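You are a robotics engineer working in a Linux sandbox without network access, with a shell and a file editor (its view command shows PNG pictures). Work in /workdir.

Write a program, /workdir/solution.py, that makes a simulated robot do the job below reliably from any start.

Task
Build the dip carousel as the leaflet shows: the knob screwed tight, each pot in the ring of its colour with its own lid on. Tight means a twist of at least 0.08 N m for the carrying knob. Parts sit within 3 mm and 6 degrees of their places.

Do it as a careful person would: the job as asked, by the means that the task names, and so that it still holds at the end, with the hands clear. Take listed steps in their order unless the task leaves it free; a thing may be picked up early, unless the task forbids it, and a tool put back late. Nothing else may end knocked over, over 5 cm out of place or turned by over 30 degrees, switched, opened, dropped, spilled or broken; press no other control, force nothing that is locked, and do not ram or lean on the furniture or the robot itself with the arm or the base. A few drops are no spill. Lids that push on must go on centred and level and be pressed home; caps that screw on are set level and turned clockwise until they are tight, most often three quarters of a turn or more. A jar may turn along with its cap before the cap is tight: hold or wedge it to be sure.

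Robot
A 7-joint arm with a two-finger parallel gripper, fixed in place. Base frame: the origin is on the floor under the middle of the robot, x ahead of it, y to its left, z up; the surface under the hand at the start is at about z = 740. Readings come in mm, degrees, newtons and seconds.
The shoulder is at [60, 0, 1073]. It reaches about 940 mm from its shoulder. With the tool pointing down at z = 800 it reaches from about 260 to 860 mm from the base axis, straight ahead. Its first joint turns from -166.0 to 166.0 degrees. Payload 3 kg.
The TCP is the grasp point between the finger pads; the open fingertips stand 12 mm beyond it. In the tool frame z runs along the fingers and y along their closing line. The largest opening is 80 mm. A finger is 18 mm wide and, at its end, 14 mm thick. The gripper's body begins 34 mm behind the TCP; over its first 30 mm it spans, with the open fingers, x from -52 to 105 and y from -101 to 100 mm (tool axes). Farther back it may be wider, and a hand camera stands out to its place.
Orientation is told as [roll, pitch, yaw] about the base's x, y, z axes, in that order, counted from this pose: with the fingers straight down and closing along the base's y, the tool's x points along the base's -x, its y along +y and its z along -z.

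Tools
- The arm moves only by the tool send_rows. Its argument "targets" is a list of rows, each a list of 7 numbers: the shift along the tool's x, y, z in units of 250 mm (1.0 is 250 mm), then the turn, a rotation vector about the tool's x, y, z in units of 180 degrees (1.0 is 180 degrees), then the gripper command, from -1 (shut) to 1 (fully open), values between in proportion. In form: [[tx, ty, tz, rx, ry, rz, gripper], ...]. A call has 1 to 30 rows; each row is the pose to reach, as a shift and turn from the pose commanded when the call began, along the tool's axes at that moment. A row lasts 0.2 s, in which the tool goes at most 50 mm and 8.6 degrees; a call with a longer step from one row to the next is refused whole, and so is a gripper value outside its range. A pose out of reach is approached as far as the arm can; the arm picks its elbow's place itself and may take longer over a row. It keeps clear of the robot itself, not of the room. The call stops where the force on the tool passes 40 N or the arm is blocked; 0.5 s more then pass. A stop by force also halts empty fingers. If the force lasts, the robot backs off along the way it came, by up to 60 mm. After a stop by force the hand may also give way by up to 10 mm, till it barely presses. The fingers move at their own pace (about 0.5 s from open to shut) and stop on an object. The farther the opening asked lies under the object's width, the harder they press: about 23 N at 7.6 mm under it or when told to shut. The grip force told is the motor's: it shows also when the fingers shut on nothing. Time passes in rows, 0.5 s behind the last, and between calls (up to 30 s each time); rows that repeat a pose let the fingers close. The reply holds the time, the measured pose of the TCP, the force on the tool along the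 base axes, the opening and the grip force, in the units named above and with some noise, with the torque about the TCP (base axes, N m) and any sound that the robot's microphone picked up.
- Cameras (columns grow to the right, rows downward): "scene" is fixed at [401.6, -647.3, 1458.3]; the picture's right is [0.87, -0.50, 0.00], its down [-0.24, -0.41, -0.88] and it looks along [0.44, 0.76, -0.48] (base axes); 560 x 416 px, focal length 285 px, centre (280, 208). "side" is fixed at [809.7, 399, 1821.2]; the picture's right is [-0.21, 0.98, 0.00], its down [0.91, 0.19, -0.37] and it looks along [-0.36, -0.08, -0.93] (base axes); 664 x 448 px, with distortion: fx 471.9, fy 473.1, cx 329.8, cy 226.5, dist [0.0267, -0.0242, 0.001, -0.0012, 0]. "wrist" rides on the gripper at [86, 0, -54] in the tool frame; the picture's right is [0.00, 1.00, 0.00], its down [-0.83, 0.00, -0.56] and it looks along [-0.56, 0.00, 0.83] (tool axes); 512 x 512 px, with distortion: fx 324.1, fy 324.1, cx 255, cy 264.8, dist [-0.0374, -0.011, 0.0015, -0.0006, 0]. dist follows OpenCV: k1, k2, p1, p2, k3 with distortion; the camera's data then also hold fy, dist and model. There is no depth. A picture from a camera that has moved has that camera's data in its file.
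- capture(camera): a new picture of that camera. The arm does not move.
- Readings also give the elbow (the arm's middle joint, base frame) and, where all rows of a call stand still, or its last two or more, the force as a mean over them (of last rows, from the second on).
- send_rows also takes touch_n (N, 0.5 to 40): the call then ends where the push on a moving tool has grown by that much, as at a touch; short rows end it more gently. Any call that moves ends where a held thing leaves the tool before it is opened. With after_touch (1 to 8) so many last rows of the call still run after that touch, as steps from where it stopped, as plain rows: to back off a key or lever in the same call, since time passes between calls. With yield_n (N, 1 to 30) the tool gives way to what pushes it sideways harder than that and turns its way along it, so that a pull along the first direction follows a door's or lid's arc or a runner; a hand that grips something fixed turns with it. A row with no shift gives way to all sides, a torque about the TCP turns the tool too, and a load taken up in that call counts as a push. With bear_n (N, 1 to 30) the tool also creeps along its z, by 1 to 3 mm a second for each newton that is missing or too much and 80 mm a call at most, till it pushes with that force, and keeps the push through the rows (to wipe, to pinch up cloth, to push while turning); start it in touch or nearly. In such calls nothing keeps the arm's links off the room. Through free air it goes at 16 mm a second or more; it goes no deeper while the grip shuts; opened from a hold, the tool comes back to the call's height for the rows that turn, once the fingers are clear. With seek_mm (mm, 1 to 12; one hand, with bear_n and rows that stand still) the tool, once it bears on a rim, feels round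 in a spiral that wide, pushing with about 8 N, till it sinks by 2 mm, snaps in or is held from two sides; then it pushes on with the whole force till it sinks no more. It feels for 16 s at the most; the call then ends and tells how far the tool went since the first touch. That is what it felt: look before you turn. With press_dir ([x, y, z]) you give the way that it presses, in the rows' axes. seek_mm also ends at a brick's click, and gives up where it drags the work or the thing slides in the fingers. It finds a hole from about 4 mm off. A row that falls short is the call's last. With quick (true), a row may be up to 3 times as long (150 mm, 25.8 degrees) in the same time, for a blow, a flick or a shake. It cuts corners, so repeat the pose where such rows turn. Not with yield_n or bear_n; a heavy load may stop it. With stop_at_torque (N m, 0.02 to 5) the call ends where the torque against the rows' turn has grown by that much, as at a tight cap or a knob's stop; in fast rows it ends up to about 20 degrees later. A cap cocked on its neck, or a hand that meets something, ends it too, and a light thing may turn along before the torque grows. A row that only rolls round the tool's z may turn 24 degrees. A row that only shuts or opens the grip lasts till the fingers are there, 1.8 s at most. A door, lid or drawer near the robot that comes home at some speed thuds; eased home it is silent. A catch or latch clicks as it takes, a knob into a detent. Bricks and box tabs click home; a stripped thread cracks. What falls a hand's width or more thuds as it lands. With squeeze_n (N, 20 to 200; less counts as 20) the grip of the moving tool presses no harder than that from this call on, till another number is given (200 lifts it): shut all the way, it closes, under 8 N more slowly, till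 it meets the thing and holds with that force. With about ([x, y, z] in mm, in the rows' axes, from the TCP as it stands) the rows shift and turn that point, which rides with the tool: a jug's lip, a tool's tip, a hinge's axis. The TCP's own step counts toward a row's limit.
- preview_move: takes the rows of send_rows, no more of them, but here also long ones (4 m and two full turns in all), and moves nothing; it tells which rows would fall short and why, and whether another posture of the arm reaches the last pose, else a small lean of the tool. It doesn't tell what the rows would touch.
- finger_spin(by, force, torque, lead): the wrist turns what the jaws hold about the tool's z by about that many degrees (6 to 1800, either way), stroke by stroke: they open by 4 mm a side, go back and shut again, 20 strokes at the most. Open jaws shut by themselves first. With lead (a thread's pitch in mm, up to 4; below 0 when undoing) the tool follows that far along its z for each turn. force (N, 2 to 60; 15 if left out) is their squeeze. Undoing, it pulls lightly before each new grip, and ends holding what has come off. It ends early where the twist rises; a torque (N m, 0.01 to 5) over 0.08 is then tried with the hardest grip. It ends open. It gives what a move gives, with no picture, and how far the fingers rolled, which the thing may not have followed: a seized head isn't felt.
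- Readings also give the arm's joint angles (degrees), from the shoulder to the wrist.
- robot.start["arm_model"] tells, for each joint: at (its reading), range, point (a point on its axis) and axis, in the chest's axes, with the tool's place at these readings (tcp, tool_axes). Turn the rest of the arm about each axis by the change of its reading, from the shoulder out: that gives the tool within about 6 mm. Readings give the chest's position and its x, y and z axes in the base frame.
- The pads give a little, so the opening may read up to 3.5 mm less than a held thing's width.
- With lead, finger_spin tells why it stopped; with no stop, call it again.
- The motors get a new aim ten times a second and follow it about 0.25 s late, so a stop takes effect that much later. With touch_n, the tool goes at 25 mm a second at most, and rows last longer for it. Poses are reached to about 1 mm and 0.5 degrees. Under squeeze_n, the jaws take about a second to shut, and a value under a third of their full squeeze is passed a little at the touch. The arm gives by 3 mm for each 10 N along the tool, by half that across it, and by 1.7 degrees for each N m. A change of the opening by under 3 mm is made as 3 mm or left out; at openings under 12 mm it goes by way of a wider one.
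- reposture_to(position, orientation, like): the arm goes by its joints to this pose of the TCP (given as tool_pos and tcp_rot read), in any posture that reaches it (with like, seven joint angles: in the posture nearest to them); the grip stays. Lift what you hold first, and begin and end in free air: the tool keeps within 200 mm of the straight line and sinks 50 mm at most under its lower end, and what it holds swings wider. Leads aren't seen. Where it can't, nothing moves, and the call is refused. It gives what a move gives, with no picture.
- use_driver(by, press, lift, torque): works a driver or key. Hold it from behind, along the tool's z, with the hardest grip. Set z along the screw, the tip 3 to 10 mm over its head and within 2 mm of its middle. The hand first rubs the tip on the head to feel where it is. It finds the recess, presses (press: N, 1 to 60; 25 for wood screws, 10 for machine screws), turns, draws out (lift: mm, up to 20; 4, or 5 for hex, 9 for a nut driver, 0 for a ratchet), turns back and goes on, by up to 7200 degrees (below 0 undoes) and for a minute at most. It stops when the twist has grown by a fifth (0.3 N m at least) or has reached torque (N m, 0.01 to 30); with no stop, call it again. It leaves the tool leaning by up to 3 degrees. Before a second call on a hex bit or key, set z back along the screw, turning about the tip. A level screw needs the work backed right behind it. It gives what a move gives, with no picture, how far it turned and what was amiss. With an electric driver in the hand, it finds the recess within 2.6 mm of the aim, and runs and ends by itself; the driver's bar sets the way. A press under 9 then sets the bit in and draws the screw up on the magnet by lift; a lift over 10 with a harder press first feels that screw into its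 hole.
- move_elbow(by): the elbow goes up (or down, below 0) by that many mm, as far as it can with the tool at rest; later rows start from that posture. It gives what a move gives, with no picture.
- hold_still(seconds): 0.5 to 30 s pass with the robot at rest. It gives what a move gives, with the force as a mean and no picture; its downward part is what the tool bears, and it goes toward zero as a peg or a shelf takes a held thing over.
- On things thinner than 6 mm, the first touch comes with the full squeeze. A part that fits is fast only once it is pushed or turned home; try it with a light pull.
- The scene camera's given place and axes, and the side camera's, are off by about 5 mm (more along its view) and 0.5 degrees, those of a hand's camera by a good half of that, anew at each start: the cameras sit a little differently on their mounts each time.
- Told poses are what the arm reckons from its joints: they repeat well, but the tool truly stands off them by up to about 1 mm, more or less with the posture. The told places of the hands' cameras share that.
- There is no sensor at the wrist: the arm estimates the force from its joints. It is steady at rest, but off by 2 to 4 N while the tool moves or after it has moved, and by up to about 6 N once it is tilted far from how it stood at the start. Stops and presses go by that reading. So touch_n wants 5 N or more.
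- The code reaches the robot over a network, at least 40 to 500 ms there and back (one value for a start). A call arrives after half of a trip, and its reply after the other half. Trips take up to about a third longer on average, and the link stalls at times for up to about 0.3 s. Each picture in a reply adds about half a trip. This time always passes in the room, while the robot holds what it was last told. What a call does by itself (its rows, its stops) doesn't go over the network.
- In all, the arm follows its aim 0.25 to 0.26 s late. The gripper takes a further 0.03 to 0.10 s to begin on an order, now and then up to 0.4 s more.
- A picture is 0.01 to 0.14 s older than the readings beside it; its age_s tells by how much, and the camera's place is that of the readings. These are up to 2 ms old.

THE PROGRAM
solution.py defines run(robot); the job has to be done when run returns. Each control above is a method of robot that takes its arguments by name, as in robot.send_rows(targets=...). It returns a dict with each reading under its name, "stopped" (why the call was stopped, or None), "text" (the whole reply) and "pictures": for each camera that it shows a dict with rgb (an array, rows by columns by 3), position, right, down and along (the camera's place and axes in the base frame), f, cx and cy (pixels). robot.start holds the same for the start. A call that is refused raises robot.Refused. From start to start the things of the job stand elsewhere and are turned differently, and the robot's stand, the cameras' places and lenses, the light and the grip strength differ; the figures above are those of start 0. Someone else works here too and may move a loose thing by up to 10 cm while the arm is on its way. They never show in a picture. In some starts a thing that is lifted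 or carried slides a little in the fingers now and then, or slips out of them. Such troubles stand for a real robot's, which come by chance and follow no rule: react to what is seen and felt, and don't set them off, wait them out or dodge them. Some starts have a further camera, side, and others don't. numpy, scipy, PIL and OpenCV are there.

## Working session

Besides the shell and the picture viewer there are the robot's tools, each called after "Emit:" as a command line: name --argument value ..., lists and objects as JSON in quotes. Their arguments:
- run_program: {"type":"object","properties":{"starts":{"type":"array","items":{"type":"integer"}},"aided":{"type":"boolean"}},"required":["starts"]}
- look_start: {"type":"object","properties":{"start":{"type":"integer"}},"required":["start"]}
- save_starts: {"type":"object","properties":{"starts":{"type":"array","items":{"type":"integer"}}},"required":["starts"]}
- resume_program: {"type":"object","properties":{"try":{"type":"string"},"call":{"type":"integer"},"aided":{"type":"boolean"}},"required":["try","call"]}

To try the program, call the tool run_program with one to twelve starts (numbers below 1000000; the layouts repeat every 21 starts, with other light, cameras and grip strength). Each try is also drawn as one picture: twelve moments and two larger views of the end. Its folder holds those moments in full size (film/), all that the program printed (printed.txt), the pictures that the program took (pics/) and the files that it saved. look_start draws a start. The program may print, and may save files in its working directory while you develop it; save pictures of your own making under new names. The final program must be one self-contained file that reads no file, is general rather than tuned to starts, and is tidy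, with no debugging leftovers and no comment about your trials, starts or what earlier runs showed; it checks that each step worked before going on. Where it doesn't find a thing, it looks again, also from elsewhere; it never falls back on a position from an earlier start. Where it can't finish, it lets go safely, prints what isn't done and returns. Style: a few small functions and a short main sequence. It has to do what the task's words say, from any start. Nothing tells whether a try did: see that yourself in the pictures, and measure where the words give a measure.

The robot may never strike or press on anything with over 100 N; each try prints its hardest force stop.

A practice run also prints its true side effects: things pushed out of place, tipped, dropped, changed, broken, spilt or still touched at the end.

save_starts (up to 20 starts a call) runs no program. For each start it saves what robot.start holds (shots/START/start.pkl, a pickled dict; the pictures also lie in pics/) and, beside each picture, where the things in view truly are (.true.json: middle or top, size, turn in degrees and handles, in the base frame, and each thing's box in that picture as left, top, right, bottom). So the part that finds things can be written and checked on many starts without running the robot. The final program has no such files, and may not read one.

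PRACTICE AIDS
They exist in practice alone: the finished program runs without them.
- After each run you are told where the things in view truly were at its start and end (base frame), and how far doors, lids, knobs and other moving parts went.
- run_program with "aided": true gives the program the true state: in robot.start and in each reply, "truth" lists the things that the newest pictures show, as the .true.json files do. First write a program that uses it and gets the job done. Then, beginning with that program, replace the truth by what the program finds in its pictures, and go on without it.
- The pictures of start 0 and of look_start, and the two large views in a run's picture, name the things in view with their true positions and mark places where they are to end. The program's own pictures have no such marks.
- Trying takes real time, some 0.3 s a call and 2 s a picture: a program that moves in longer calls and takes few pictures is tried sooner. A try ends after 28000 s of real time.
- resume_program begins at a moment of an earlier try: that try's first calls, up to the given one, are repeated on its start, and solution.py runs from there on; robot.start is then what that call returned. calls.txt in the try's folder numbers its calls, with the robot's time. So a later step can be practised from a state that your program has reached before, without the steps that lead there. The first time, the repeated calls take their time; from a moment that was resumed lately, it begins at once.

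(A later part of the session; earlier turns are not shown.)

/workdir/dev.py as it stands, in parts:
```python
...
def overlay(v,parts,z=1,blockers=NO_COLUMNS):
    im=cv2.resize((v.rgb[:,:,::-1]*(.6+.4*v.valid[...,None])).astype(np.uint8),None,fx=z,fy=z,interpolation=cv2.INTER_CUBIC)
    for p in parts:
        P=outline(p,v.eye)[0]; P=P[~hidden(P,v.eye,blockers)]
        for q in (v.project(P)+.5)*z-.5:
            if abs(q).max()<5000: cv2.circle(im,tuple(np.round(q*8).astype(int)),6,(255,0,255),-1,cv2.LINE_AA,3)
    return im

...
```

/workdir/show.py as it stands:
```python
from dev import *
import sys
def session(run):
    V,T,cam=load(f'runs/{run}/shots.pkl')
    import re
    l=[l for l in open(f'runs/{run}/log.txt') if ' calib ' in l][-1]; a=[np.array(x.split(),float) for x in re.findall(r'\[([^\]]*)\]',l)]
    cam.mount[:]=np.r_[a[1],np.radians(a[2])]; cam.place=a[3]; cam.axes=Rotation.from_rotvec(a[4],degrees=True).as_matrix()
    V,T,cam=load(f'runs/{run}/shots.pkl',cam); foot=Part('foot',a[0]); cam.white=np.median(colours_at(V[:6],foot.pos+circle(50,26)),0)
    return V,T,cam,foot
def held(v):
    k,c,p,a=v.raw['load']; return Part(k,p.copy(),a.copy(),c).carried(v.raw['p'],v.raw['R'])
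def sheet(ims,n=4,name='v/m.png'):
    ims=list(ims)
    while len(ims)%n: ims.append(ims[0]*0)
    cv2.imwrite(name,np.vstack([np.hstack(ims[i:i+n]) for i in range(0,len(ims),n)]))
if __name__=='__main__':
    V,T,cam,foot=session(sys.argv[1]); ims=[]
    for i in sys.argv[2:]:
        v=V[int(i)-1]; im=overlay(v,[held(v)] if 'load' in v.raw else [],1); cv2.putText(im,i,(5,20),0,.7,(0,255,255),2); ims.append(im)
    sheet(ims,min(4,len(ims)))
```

Emit:
run_program --starts '[48,42]' --aided true

```text
start 48: the program ran to its end; ended at 946 s after 358 calls; force stops 0; side effects: none; picture: runs/016_start48/film.png
truly, at the start (base frame, mm): bearing ring middle [327.0, 663.0, 747.0], turned 128.0 degrees; carousel turntable middle [219.0, 786.0, 753.0], turned -47.0 degrees; spacer tube middle [288.0, 448.0, 765.0], turned 55.0 degrees; garnish dish middle [158.0, 575.0, 747.0], turned -47.0 degrees; red dip pot middle [800.0, 435.0, 762.0], turned 107.0 degrees; red pot lid middle [736.0, 501.0, 755.0], turned -34.0 degrees; yellow dip pot middle [624.0, 485.0, 762.0], turned 102.0 degrees; yellow pot lid middle [389.0, 361.0, 755.0], turned -36.0 degrees; green dip pot middle [296.0, 597.0, 762.0], turned -48.0 degrees; green pot lid middle [485.0, 366.0, 755.0], turned 40.0 degrees; blue dip pot middle [694.0, 297.0, 762.0], turned 63.0 degrees; blue pot lid middle [503.0, 226.0, 755.0], turned -140.0 degrees; purple dip pot middle [570.0, 169.0, 762.0], turned 93.0 degrees; purple pot lid middle [667.0, 223.0, 755.0], turned -135.0 degrees; carrying knob middle [395.0, 722.0, 756.0], turned 159.0 degrees; wheel knob middle [746.0, 152.0, 751.0], turned -45.0 degrees
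truly, at the end (base frame, mm): bearing ring middle [467.0, 523.0, 773.0], turned 129.0 degrees; carousel turntable middle [467.0, 524.0, 793.0], turned -53.0 degrees; spacer tube middle [467.0, 523.0, 831.0], turned 45.0 degrees; garnish dish middle [467.0, 523.0, 863.0], turned -77.0 degrees; red dip pot middle [412.0, 481.0, 812.0], turned 108.0 degrees; red pot lid middle [412.0, 482.0, 842.0], turned -94.0 degrees; yellow dip pot middle [491.0, 457.0, 812.0], turned 32.0 degrees; yellow pot lid middle [490.0, 458.0, 842.0], turned -56.0 degrees; green dip pot middle [537.0, 526.0, 812.0], turned -128.0 degrees; green pot lid middle [537.0, 527.0, 842.0], turned -19.0 degrees; blue dip pot middle [486.0, 591.0, 812.0], turned 76.0 degrees; blue pot lid middle [485.0, 592.0, 842.0], turned -110.0 degrees; purple dip pot middle [410.0, 563.0, 812.0], turned -27.0 degrees; purple pot lid middle [410.0, 564.0, 842.0], turned -95.0 degrees; carrying knob middle [467.0, 523.0, 881.0], turned -55.0 degrees; marble carousel foot middle [467.0, 523.0, 806.0], turned -45.0 degrees
the blue pot is not where it was

start 42: the program ran to its end; ended at 1001 s after 424 calls; force stops 0; side effects: none; picture: runs/016_start42/film.png
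truly, at the start (base frame, mm): bearing ring middle [461.0, 718.0, 747.0], turned 106.0 degrees; carousel turntable middle [638.0, 666.0, 753.0], turned 82.0 degrees; spacer tube middle [627.0, 436.0, 765.0], turned 101.0 degrees; garnish dish middle [438.0, 562.0, 747.0], turned 57.0 degrees; red dip pot middle [782.0, -21.0, 762.0], turned 76.0 degrees; red pot lid middle [480.0, 118.0, 755.0], turned 78.0 degrees; yellow dip pot middle [522.0, -61.0, 762.0], turned 58.0 degrees; yellow pot lid middle [647.0, 49.0, 755.0], turned 150.0 degrees; green dip pot middle [595.0, 154.0, 762.0], turned 167.0 degrees; green pot lid middle [391.0, 113.0, 755.0], turned 72.0 degrees; blue dip pot middle [413.0, -38.0, 762.0], turned 48.0 degrees; blue pot lid middle [512.0, 439.0, 755.0], turned -18.0 degrees; purple dip pot middle [595.0, -133.0, 762.0], turned 91.0 degrees; purple pot lid middle [604.0, -39.0, 755.0], turned -94.0 degrees; carrying knob middle [424.0, 337.0, 756.0], turned 152.0 degrees; wheel knob middle [535.0, -170.0, 751.0], turned -90.0 degrees
truly, at the end (base frame, mm): bearing ring middle [600.0, 290.0, 773.0], turned 77.0 degrees; carousel turntable middle [600.0, 290.0, 793.0], turned -44.0 degrees; spacer tube middle [600.0, 290.0, 831.0], turned 142.0 degrees; garnish dish middle [600.0, 290.0, 863.0], turned 28.0 degrees; red dip pot middle [552.0, 240.0, 812.0], turned 116.0 degrees; red pot lid middle [480.0, 118.0, 755.0], turned 78.0 degrees; yellow dip pot middle [632.0, 228.0, 812.0], turned -11.0 degrees; yellow pot lid middle [647.0, 49.0, 755.0], turned 150.0 degrees; green dip pot middle [438.0, 561.0, 762.0], turned 175.0 degrees; green pot lid middle [391.0, 113.0, 755.0], turned 72.0 degrees; blue dip pot middle [413.0, -38.0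, 762.0], turned 48.0 degrees; blue pot lid middle [512.0, 439.0, 755.0], turned -18.0 degrees; purple dip pot middle [595.0, -133.0, 762.0], turned 91.0 degrees; purple pot lid middle [604.0, -39.0, 755.0], turned -94.0 degrees; carrying knob middle [600.0, 290.0, 881.0], turned -55.0 degrees; marble carousel foot middle [600.0, 290.0, 806.0], turned -90.0 degrees
the arm did not get to its pose (stopped in row 6: the held thing left the tool; the commanded pose is now the measured one)
there is no room to take the green pot
the arm did not get to its pose (stopped in row 3: the held thing left the tool; the commanded pose is now the measured one)
there is no room to take the green pot
there is no room to take the green pot
there is no room to take the green pot
there is no room to take the green pot
not done: green pot
```

```bash
cd /workdir && ls runs | tail -4 && cut -c1-200 runs/016_start48/log.txt | grep -v '^#[0-9]* p[0-9]* t[0-9]* \(costs\|rings\)' | head -70
```

```text
014_start44
015_start44
016_start42
016_start48
#11 p5 t21 calib [466.00 523.44 739.96] [-1.05 1.02 1.89] [0.17 -0.19 -0.19] [86.79 1.16 -53.85] [-26.87 -26.83 87.00] [0.68 0.48 0.66 0.67]
#30 p14 t52 survey bearing:0.66 turntable:0.70 spacer:0.53 dish:0.60 knob:0.39/90 red pot:0.57 yellow pot:0.56 green pot:0.49 blue pot:0.51 purple pot:0.50 red lid:0.54 yellow lid:0.64 green lid:0.55 
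#32 p14 t65 pick bearing yaw-az 31.82 tilt 0 r 713.34
#34 p15 t71 confirm bearing 0.65 [0.75 0.09 0.00] [-1.08 -0.69 -0.04]
#37 p15 t77 grip 43.30 [-0.32 -0.01 -0.36] q [71.90 54.80 -4.60 82.90 5.70 42.50 -34.80] [42.50 -31.88]
#40 p16 t82    load bearing still 0.61 moved 0.64 [-0.22 0.04 0.41] -0.15 TRUE [-0.03 -0.82 0.06] 0
#42 p16 t88 down bearing [0 0] yaw-az 47.80 tilt -0.10 above end 0.44 [0.50 0.20 -0.20] q [59.40 36.90 -7.90 100.80 7.10 42.90 -52.50] [46.59 -47.88] T[467, 523, 837] y129 t0
#49 p18 t101 inspect bearing 0.63 [0.82 -0.79 -0.49] 0.55 T[467, 523, 773] y129 t0
#49 p18 t101 pick turntable yaw-az 11.29 tilt -5 r 800.57
#52 p19 t110 confirm turntable 0.52 [1.36 -0.30 0.00] [-0.85 -1.23 -0.04]
#55 p19 t116 grip 29.20 [0.45 0.23 0.35] q [79.90 71.40 -2.90 50.60 5.00 53.00 -13.70] [53.13 -12.27]
#58 p20 t122    load turntable still 0.27 moved 0.42 [-2.77 -0.00 1.89] 1.22 TRUE [-0.47 -0.56 0.21] 0
#60 p20 t128 down turntable [0 0] yaw-az 37.93 tilt -3.98 above end 29.44 [-0.60 3.90 -2.30] q [57.30 32.40 -6.00 104.10 8.70 40.70 -44.10] [42.97 -40.87] T[467, 523, 860] y-53 t4
#67 p22 t142 inspect turntable 0.52 [-0.66 -0.78 -0.17] 0.40 T[466, 523, 793] y-53 t0
#67 p22 t142 pick spacer yaw-az 46.95 tilt 0 r 502.04
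#70 p23 t151 confirm spacer 0.48 [-0.76 -0.11 0.00] [-1.21 -0.60 -0.04]
#73 p23 t157 grip 25.70 [0.41 0.30 -0.06] q [73.00 25.50 -8.40 135.30 10.80 19.80 -54.70] [19.33 -46.88]
#76 p24 t162    load spacer still 0.49 moved 0.51 [-2.44 0.05 2.03] -1.93 TRUE [-0.47 -0.41 -0.14] 0
#79 p24 t170 down spacer [0 0] yaw-az 47.79 tilt -0.00 above end -0.50 [-1.20 -1.20 6.60] q [65.40 37.20 -14.60 100.80 12.70 43.60 -55.70] [49.70 -47.79] T[467, 524, 831] y45 t0
#86 p26 t185 inspect spacer 0.48 [-0.48 0.88 -0.79] 0.74 T[467, 524, 831] y45 t0
#86 p26 t185 pick dish yaw-az 49.66 tilt 0 r 582.02
#89 p27 t195 confirm dish 0.64 [0.22 -0.06 0.00] [-0.16 -1.28 -0.04]
#92 p27 t202 grip 64.40 [-0.04 -0.62 0.24] q [87.70 37.50 -6.60 117.70 9.70 25.30 -56.40] [24.98 -49.68]
#95 p28 t208    load dish still 0.51 moved 0.49 [0.13 0.07 -0.42] -0.24 TRUE [-0.61 -0.39 -0.04] 0
#97 p28 t212 down dish [0 0] yaw-az 47.83 tilt -0.10 above end -0.30 [-2.70 -2.10 5.80] q [69.90 35.70 -19.80 100.80 15.90 46.20 -57.50] [46.61 -47.91] T[467, 524, 863] y-76 t0
#104 p30 t226 inspect dish 0.57 [0.64 -0.09 -0.49] 0.00 T[467, 524, 863] y-76 t0
#104 p30 t226 pick knob yaw-az 4.33 tilt -5 r 795.59
#107 p31 t234 confirm knob 0.39 [0.78 -1.94 0.00] [-1.30 -1.36 -0.24]
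#110 p31 t240 grip 38.60 [0.30 -0.04 -0.46] q [74.10 71.50 -16.30 53.80 19.50 52.10 -11.00] [50.57 -3.84]
#114 p31 t249 laid [157.61 573.78 755.80] [-0.20 0.90 0.47]
#116 p31 t252 pick knob yaw-az -49.63 tilt 45 r 588.13
#118 p32 t258 confirm knob 0.44 [-1.04 4.75 0.00] [-0.43 -0.47 0.80]
#121 p32 t264 grip 30.00 [0.03 0.38 0.40] q [81.00 56.50 -13.20 80.90 38.10 85.00 21.80] [81.11 27.01]
#125 p33 t273    load knob still 0.45 moved 0.53 [-0.57 -0.04 0.27] 1.86 TRUE [-0.71 -0.38 -0.31] 0
#127 p33 t276 down knob [0 0] yaw-az 87.94 tilt -45.00 above end -0.08 [-0.50 -3.40 0.90] q [38.30 37.10 4.20 94.80 47.10 65.60 -125.50] [66.84 -125.32] T[467, 523, 889] y-55 t0
#128 p33 t281 turned None [-0.10 -3.10 2.10] T[467, 523, 889] y-115 t0
#135 p35 t297 inspect knob 0.45 [-0.17 -0.30 -0.42] 0.64 T[467, 523, 889] y-115 t0
#139 p35 t349 spin strokes: 5 [465.80 524.00 896.70] 96.90 -0.30 48.00 T[467, 523, 887] y65 t0
#141 p35 t392 spin strokes: 5 [466.10 522.80 893.60] 96.70 0.20 48.00 T[467, 523, 885] y-116 t0
#143 p35 t434 spin strokes: 5 [465.90 523.70 891.60] 96.60 -0.20 48.00 T[467, 523, 883] y64 t0
#145 p35 t474 STOP finger_spin the twist at the wrist rose to the torque asked for [466.00 523.40 890.30] 48.40
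#145 p35 t474 spin stopped: the twist at the wrist rose to the torque asked for [466.00 523.40 890.30] 20.40 -0.60 48.40 T[467, 523, 881] y-54 t0
#148 p35 t478 STOP send_rows stopped in row 3: the torque grew by the amount asked; the commanded pose is now the measured one [466.30 523.40 891.40] 30.40
#148 p35 t478 tighten stopped in row 3: the torque grew by the amount asked; the commanded pose is now the measured one -1.90 [0.02 -0.06 -0.12] T[467, 523, 881] y-55 t0
#155 p37 t492 inspect knob 0.42 [-0.22 -0.14 -0.47] 0.28 T[467, 523, 881] y-55 t0
#155 p37 t492 pick red pot yaw-az 159.38 tilt 30 r 859.71
#158 p38 t502 confirm red pot 0.69 [-1.20 -2.27 0.00] [-1.38 0.63 -0.04]
#161 p38 t508 grip 47.60 [-0.22 0.27 -0.06] q [23.40 74.90 14.50 50.70 -42.50 31.30 -134.00] [27.52 -142.01]
#164 p39 t515    load red pot still 0.75 moved 0.75 [-0.44 0.06 0.16] -0.02 TRUE [1.12 0.63 1.53] 0
#166 p39 t519 down red pot [0 0] yaw-az 136.04 tilt 30.00 above end 0.30 [-0.40 -1.30 7.10] q [45.00 27.90 9.00 122.30 -76.00 24.80 -68.10] [21.19 -83.09] T[411, 481, 811] y107 t0
#173 p41 t535 inspect red pot 0.52 [0.13 0.45 0.60] 0.59 T[411, 482, 812] y107 t0
#173 p41 t535 pick yellow pot yaw-az -10.78 tilt 0 r 744.52
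#175 p42 t542 confirm yellow pot 0.70 [-1.06 -1.67 0.00] [-1.32 -0.36 -0.04]
#178 p42 t548 grip 47.60 [0.52 0.16 0.24] q [39.90 57.10 1.20 73.80 -1.50 49.10 11.40] [49.20 10.74]
#181 p43 t553    load yellow pot still 0.54 moved 0.50 [-2.92 -0.04 0.60] -1.36 TRUE [-1.76 0.21 0.07] 0
#183 p43 t558 down yellow pot [0 0] yaw-az -86.80 tilt -0.10 above end 0.70 [0.40 0.30 1.40] q [57.80 33.70 -11.30 109.70 9.90 37.40 80.50] [37.87 86.94] T[491, 457, 811] y32 t1
#190 p45 t571 inspect yellow pot 0.64 [-0.21 0.15 0.97] 1.14 T[490, 457, 812] y32 t0
#190 p45 t571 pick green pot yaw-az 41.43 tilt 0 r 641.82
#192 p46 t578 confirm green pot 0.61 [0.15 -0.81 0.00] [-1.35 -0.37 -0.04]
#195 p46 t585 grip 47.20 [-0.25 0.37 0.04] q [55.80 41.90 13.20 104.50 -15.70 35.40 -31.40] [34.23 -41.47]
#198 p47 t592    load green pot still 0.51 moved 0.53 [-1.01 0.06 0.18] -0.06 TRUE [-0.53 -0.46 0.16] 0
#200 p47 t596 down green pot [0 0] yaw-az -17.81 tilt 0.20 above end -0.40 [-0.90 -0.10 6.00] q [47.50 45.70 0.30 86.90 -0.20 47.50 17.80] [48.32 17.75] T[538, 526, 811] y-128 t1
#207 p49 t612 inspect green pot 0.59 [0.22 0.47 0.59] 0.47 T[538, 526, 812] y-128 t0
#207 p49 t612 pick blue pot yaw-az 44.78 tilt 5 r 701.11
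#209 p50 t619 confirm blue pot 0.03 [0.11 0.03 0.00] [-44.62 73.76 -0.04]
#209 p50 t619 PRINT the blue pot is not where it was
#209 p50 t619    state [694.00 299.40 839.00] 62.00 T[739, 225, 762] y67 t0
#231 p59 t655 survey blue pot:0.48 purple pot:0.50 red lid:0.54 yellow lid:0.69 green lid:0.57 blue lid:0.58 purple lid:0.55 missing set()
#231 p59 t655 pick blue pot yaw-az 82.19 tilt 5 r 718.03
#234 p60 t669 confirm blue pot 0.68 [-1.09 -1.36 0.00] [-0.47 0.25 -0.04]
```

```bash
cd /workdir && cut -c1-220 runs/016_start42/log.txt | sed -n '/green pot/,$p' | tail -n +2 | grep -v 'bearing\|turntable\|spacer\|dish' | tail -50
```

```text
#323 p72 t824 grip 47.50 [-0.29 0.01 -0.50] q [58.80 45.90 -3.00 95.30 3.50 38.80 -46.10] [38.95 -43.87]
#327 p72 t831 laid [437.61 561.62 762.00] [0.60 0.02 -0.20]
#329 p72 t834 costs green pot 63.19 0.01
#329 p72 t834 pick green pot yaw-az 43.92 tilt 0 r 676.76
#331 p73 t837 confirm green pot 0.63 [0.69 -0.27 0.00] [-0.70 1.34 0.00]
#334 p73 t843 grip 47.20 [-0.10 -0.44 0.50] q [57.10 45.80 -1.20 95.30 1.50 39.20 -44.50] [38.85 -43.98]
#338 p73 t849 laid [437.61 561.62 762.00] [0.12 0.60 -0.20]
#340 p73 t852 costs green pot 63.19 0.01
#340 p73 t852 pick green pot yaw-az 43.92 tilt 0 r 676.76
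#342 p74 t856 confirm green pot 0.60 [0.22 0.33 0.00] [-0.18 1.95 0.00]
#345 p74 t862 grip 47.20 [-0.82 -0.15 0.10] q [56.80 45.70 -0.80 95.60 1.00 38.60 -44.70] [38.88 -43.91]
#349 p74 t868 laid [437.61 561.62 762.00] [0.09 0.39 -0.10]
#351 p74 t872 PRINT there is no room to take the green pot
#351 p74 t872    state [437.70 561.70 837.80] 62.00 T[438, 560, 762] y174 t0
#353 p74 t874 costs green pot 63.19 0.01
#353 p74 t874 pick green pot yaw-az 43.92 tilt 0 r 676.76
#355 p75 t878 confirm green pot 0.61 [0.30 -0.16 0.00] [-0.09 1.46 0.00]
#358 p75 t884 grip 47.20 [0.29 0.14 -0.40] q [57.70 45.80 -1.80 95.50 1.90 38.60 -44.90] [38.83 -43.94]
#362 p75 t891 laid [437.61 561.62 762.00] [-0.09 0.50 0.10]
#364 p75 t894 costs green pot 63.19 0.01
#364 p75 t894 pick green pot yaw-az 43.92 tilt 0 r 676.76
#366 p76 t898 confirm green pot 0.62 [-0.05 0.33 0.00] [-0.44 1.94 0.00]
#369 p76 t904 grip 47.20 [-0.06 0.26 -0.10] q [57.10 45.80 -1.20 95.30 1.60 39.00 -45.20] [38.86 -43.90]
#373 p76 t912 laid [437.61 561.62 762.00] [-0.16 -0.07 0.10]
#375 p76 t914 costs green pot 63.19 0.01
#375 p76 t914 pick green pot yaw-az 43.92 tilt 0 r 676.76
#377 p77 t918 confirm green pot 0.61 [-0.32 0.11 0.00] [-0.71 1.73 0.00]
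#380 p77 t924 grip 47.20 [0.41 0.27 0.00] q [55.60 45.70 0.60 95.40 -0.30 38.80 -44.00] [38.81 -43.89]
#384 p77 t931 laid [437.61 561.62 762.00] [0.33 0.09 -0.00]
#386 p77 t934 PRINT there is no room to take the green pot
#386 p77 t934    state [437.60 562.00 838.00] 62.00 T[438, 561, 762] y174 t0
#388 p77 t936 costs green pot 63.19 0.01
#388 p77 t936 pick green pot yaw-az 43.92 tilt 0 r 676.76
#390 p78 t941 confirm green pot 0.59 [0.21 1.02 0.00] [-0.18 1.64 0.00]
#393 p78 t947 grip 47.20 [-0.22 -0.44 0.00] q [56.30 45.70 -0.20 95.50 0.50 38.60 -44.40] [38.96 -43.88]
#397 p78 t953 laid [437.61 561.62 762.00] [0.33 0.37 0.20]
#399 p78 t956 costs green pot 63.19 0.01
#399 p78 t956 pick green pot yaw-az 43.92 tilt 0 r 676.76
#401 p79 t961 confirm green pot 0.60 [0.58 0.93 0.00] [-0.81 1.54 0.00]
#404 p79 t967 grip 47.20 [-0.29 -0.24 -0.10] q [56.00 45.90 0.10 95.00 0.00 39.30 -44.00] [38.97 -43.91]
#408 p79 t973 laid [437.61 561.62 762.00] [0.66 0.17 0.30]
#410 p79 t976 costs green pot 63.19 0.01
#410 p79 t976 pick green pot yaw-az 43.92 tilt 0 r 676.76
#412 p80 t980 confirm green pot 0.63 [0.96 -0.40 0.00] [-0.43 1.21 0.00]
#415 p80 t986 grip 47.20 [-0.07 0.19 0.20] q [55.70 45.80 0.40 95.40 -0.70 38.90 -43.20] [38.85 -44.00]
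#419 p80 t993 laid [437.61 561.62 762.00] [-0.17 0.29 -0.50]
#421 p80 t996 PRINT there is no room to take the green pot
#421 p80 t996    state [437.40 561.30 838.20] 62.00 T[438, 561, 762] y175 t0
#423 p80 t999 PRINT not done: green pot
#424 p80 t1001 cpu 80.45
```

```bash
cd /workdir && grep -n -B7 -A9 'left the tool; the commanded pose is now the measured one \[' runs/016_start42/log.txt | cut -c1-230; grep 'load' runs/016_start42/log.txt | cut -c1-150 | head -12
```

```text
1-#10 p5 t21 calib [600.46 290.84 740.11] [0.34 -2.44 1.64] [0.17 0.16 0.29] [87.10 1.05 -54.10] [-26.82 -26.84 87.15] [0.63 0.49 0.66 0.67]
2-#29 p14 t51 survey bearing:0.71 turntable:0.75 spacer:0.56 dish:0.56 knob:0.45/90 red pot:0.61 yellow pot:0.64 green pot:0.61 blue pot:0.51 purple pot:0.57 red lid:0.58 yellow lid:0.66 green lid:0.55 blue lid:0.60 purple lid:0.6
3-#31 p14 t64 costs bearing 14.50 8.48
4-#31 p14 t64 pick bearing yaw-az 19.24 tilt -15 r 822.64
5-#33 p15 t70 confirm bearing 0.68 [-0.85 1.07 0.00] [-0.01 0.88 0.11]
6-#36 p15 t76 grip 43.20 [0.71 -0.68 -0.66] q [58.80 72.40 2.50 53.10 4.70 40.40 -23.90] [40.95 -24.91]
7:#38 p15 t80 STOP send_rows stopped in row 6: the held thing left the tool; the commanded pose is now the measured one [477.40 693.60 907.70] 0.00
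8-#38 p15 t80 SOUND heard: thud
9-#38 p15 t80 PRINT the arm did not get to its pose (stopped in row 6: the held thing left the tool; the commanded pose is now the measured one)
10-#38 p15 t80    state [477.40 693.60 907.70] 0.00 T[463, 721, 747] y87 t0
11-#59 p24 t110 survey bearing:0.77 turntable:0.74 spacer:0.62 dish:0.58 knob:0.46/90 red pot:0.59 yellow pot:0.64 green pot:0.55 blue pot:0.52 purple pot:0.58 red lid:0.61 yellow lid:0.67 green lid:0.56 blue lid:0.62 purple lid:0
12-#59 p24 t110 costs bearing 14.67 6.11
13-#59 p24 t110 pick bearing yaw-az 9.25 tilt -15 r 825.28
14-#61 p25 t120 confirm bearing 0.69 [-0.88 1.89 0.00] [-0.67 0.96 0.11]
15-#64 p25 t126 grip 42.20 [-0.03 0.24 0.24] q [61.20 73.20 -1.10 51.60 5.20 40.50 -12.60] [40.41 -11.94]
16-#67 p26 t133    load bearing still 0.61 moved 0.61 [-0.53 0.05 0.24] 0.11 TRUE [1.29 -0.06 0.39] 0
--
96-#252 p58 t700 laid [437.61 561.62 762.00] [0.25 0.56 0.10]
97-#254 p58 t703 PRINT there is no room to take the green pot
98-#254 p58 t703    state [437.90 562.10 837.00] 62.00 T[438, 561, 762] y167 t0
99-#256 p58 t706 costs green pot 63.19 0.01
100-#256 p58 t706 pick green pot yaw-az 43.92 tilt 0 r 676.76
101-#258 p59 t710 confirm green pot 0.61 [-0.03 0.67 0.00] [-0.42 1.28 0.00]
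102-#261 p59 t716 grip 47.90 [0.52 0.22 0.10] q [59.10 45.90 -3.40 95.20 3.60 38.90 -46.00] [38.90 -43.88]
103:#262 p59 t717 STOP send_rows stopped in row 3: the held thing left the tool; the commanded pose is now the measured one [437.60 561.40 839.90] 0.00
104-#262 p59 t717 PRINT the arm did not get to its pose (stopped in row 3: the held thing left the tool; the commanded pose is now the measured one)
105-#262 p59 t717    state [437.60 561.40 839.90] 0.00 T[430, 558, 762] y173 t0
106-#283 p68 t747 survey green pot:0.54 blue pot:0.52 purple pot:0.59 red lid:0.61 yellow lid:0.71 green lid:0.51 blue lid:0.61 purple lid:0.62 missing set()
107-#283 p68 t747 costs green pot 63.19 0.02
108-#283 p68 t747 pick green pot yaw-az 43.58 tilt 0 r 670.78
109-#285 p69 t756 confirm green pot 0.60 [-1.14 0.70 0.00] [-0.12 1.53 0.11]
110-#288 p69 t762 grip 47.50 [0.12 0.07 -0.31] q [59.20 44.90 -2.90 97.10 3.30 38.00 -45.60] [38.02 -43.47]
111-#292 p69 t768 laid [437.61 561.62 762.00] [0.40 0.44 0.01]
112-#294 p69 t772 costs green pot 63.19 0.01
#67 p26 t133    load bearing still 0.61 moved 0.61 [-0.53 0.05 0.24] 0.11 TRUE [1.29 -0.06 0.39] 0
#87 p30 t184    load turntable still 0.21 moved 0.60 [-4.90 0.03 4.90] -0.62 TRUE [-5.16 0.41 5.74] 1
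#108 p34 t235    load spacer still 0.48 moved 0.49 [-2.52 0.02 2.03] -1.96 TRUE [0.72 -0.76 -0.19] 0
#127 p38 t280    load dish still 0.52 moved 0.51 [0.32 0.06 -0.51] -0.44 TRUE [1.08 -0.50 0.40] 0
#156 p43 t341    load knob still 0.41 moved 0.52 [1.27 0.11 -0.64] 3.06 TRUE [0.81 0.64 0.58] 1
#195 p49 t582    load red pot still 0.54 moved 0.57 [-1.16 0.05 0.67] 0.51 TRUE [1.57 0.17 -0.23] 0
#212 p53 t619    load yellow pot still 0.50 moved 0.54 [-1.10 0.10 0.48] 0.40 TRUE [-0.26 -1.23 -0.09] 0
```

View /workdir/runs/016_start42/film.png

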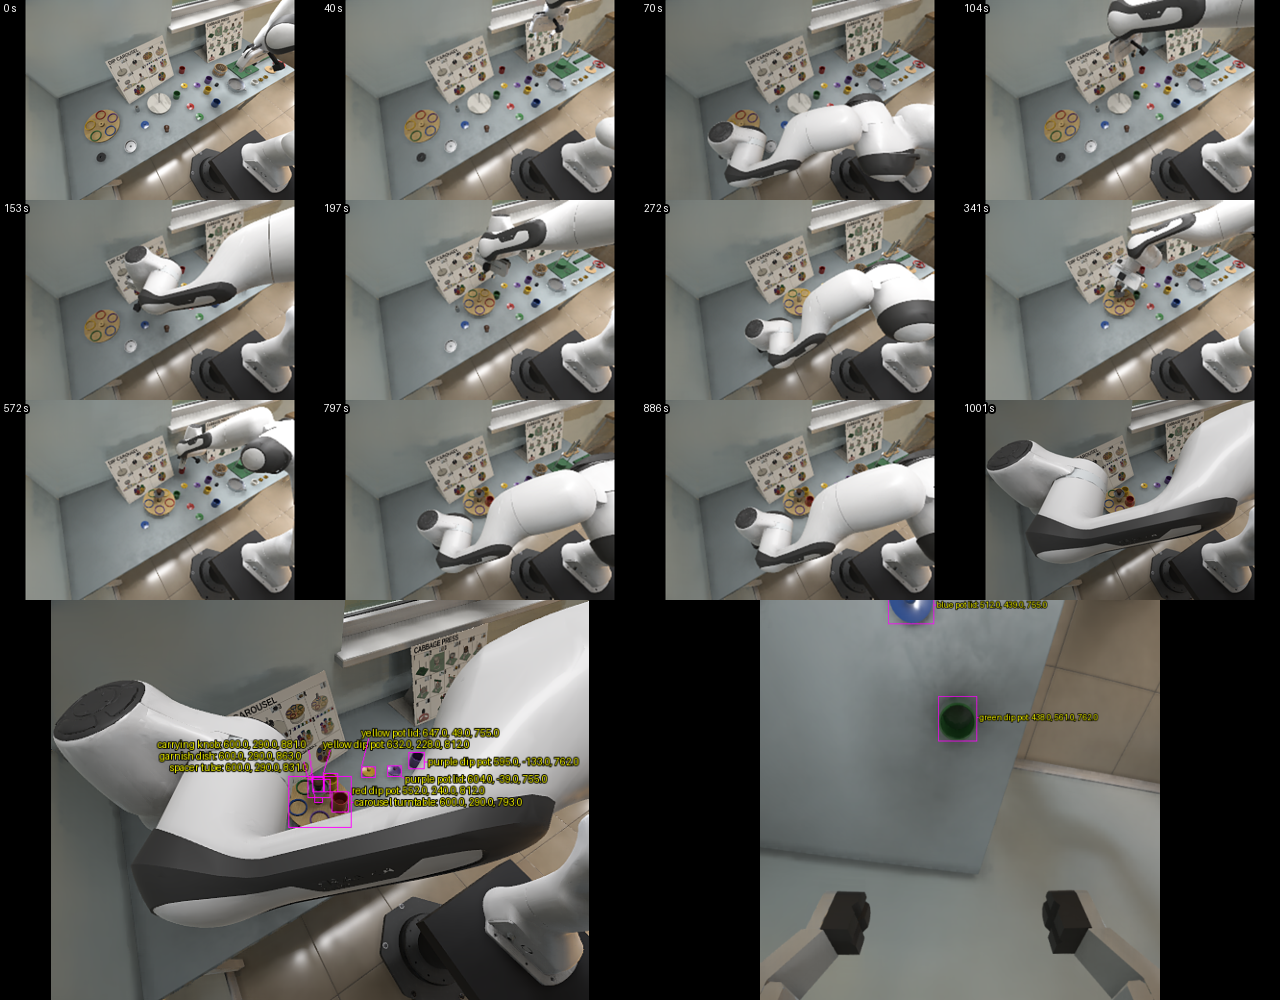

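```bash
cd /workdir && cat > t14.py <<'EOF'
from show import *
ims=[]
for run,idx in (('016_start48',(20,24,33)),('016_start42',(30,34,43))):
    V,T,cam,foot=session(run)
    for i in idx:
        v=V[i-1]; ims.append(overlay(v,[held(v)],1))
sheet(ims,3)
EOF
python t14.py
```

```text
(no output)
```

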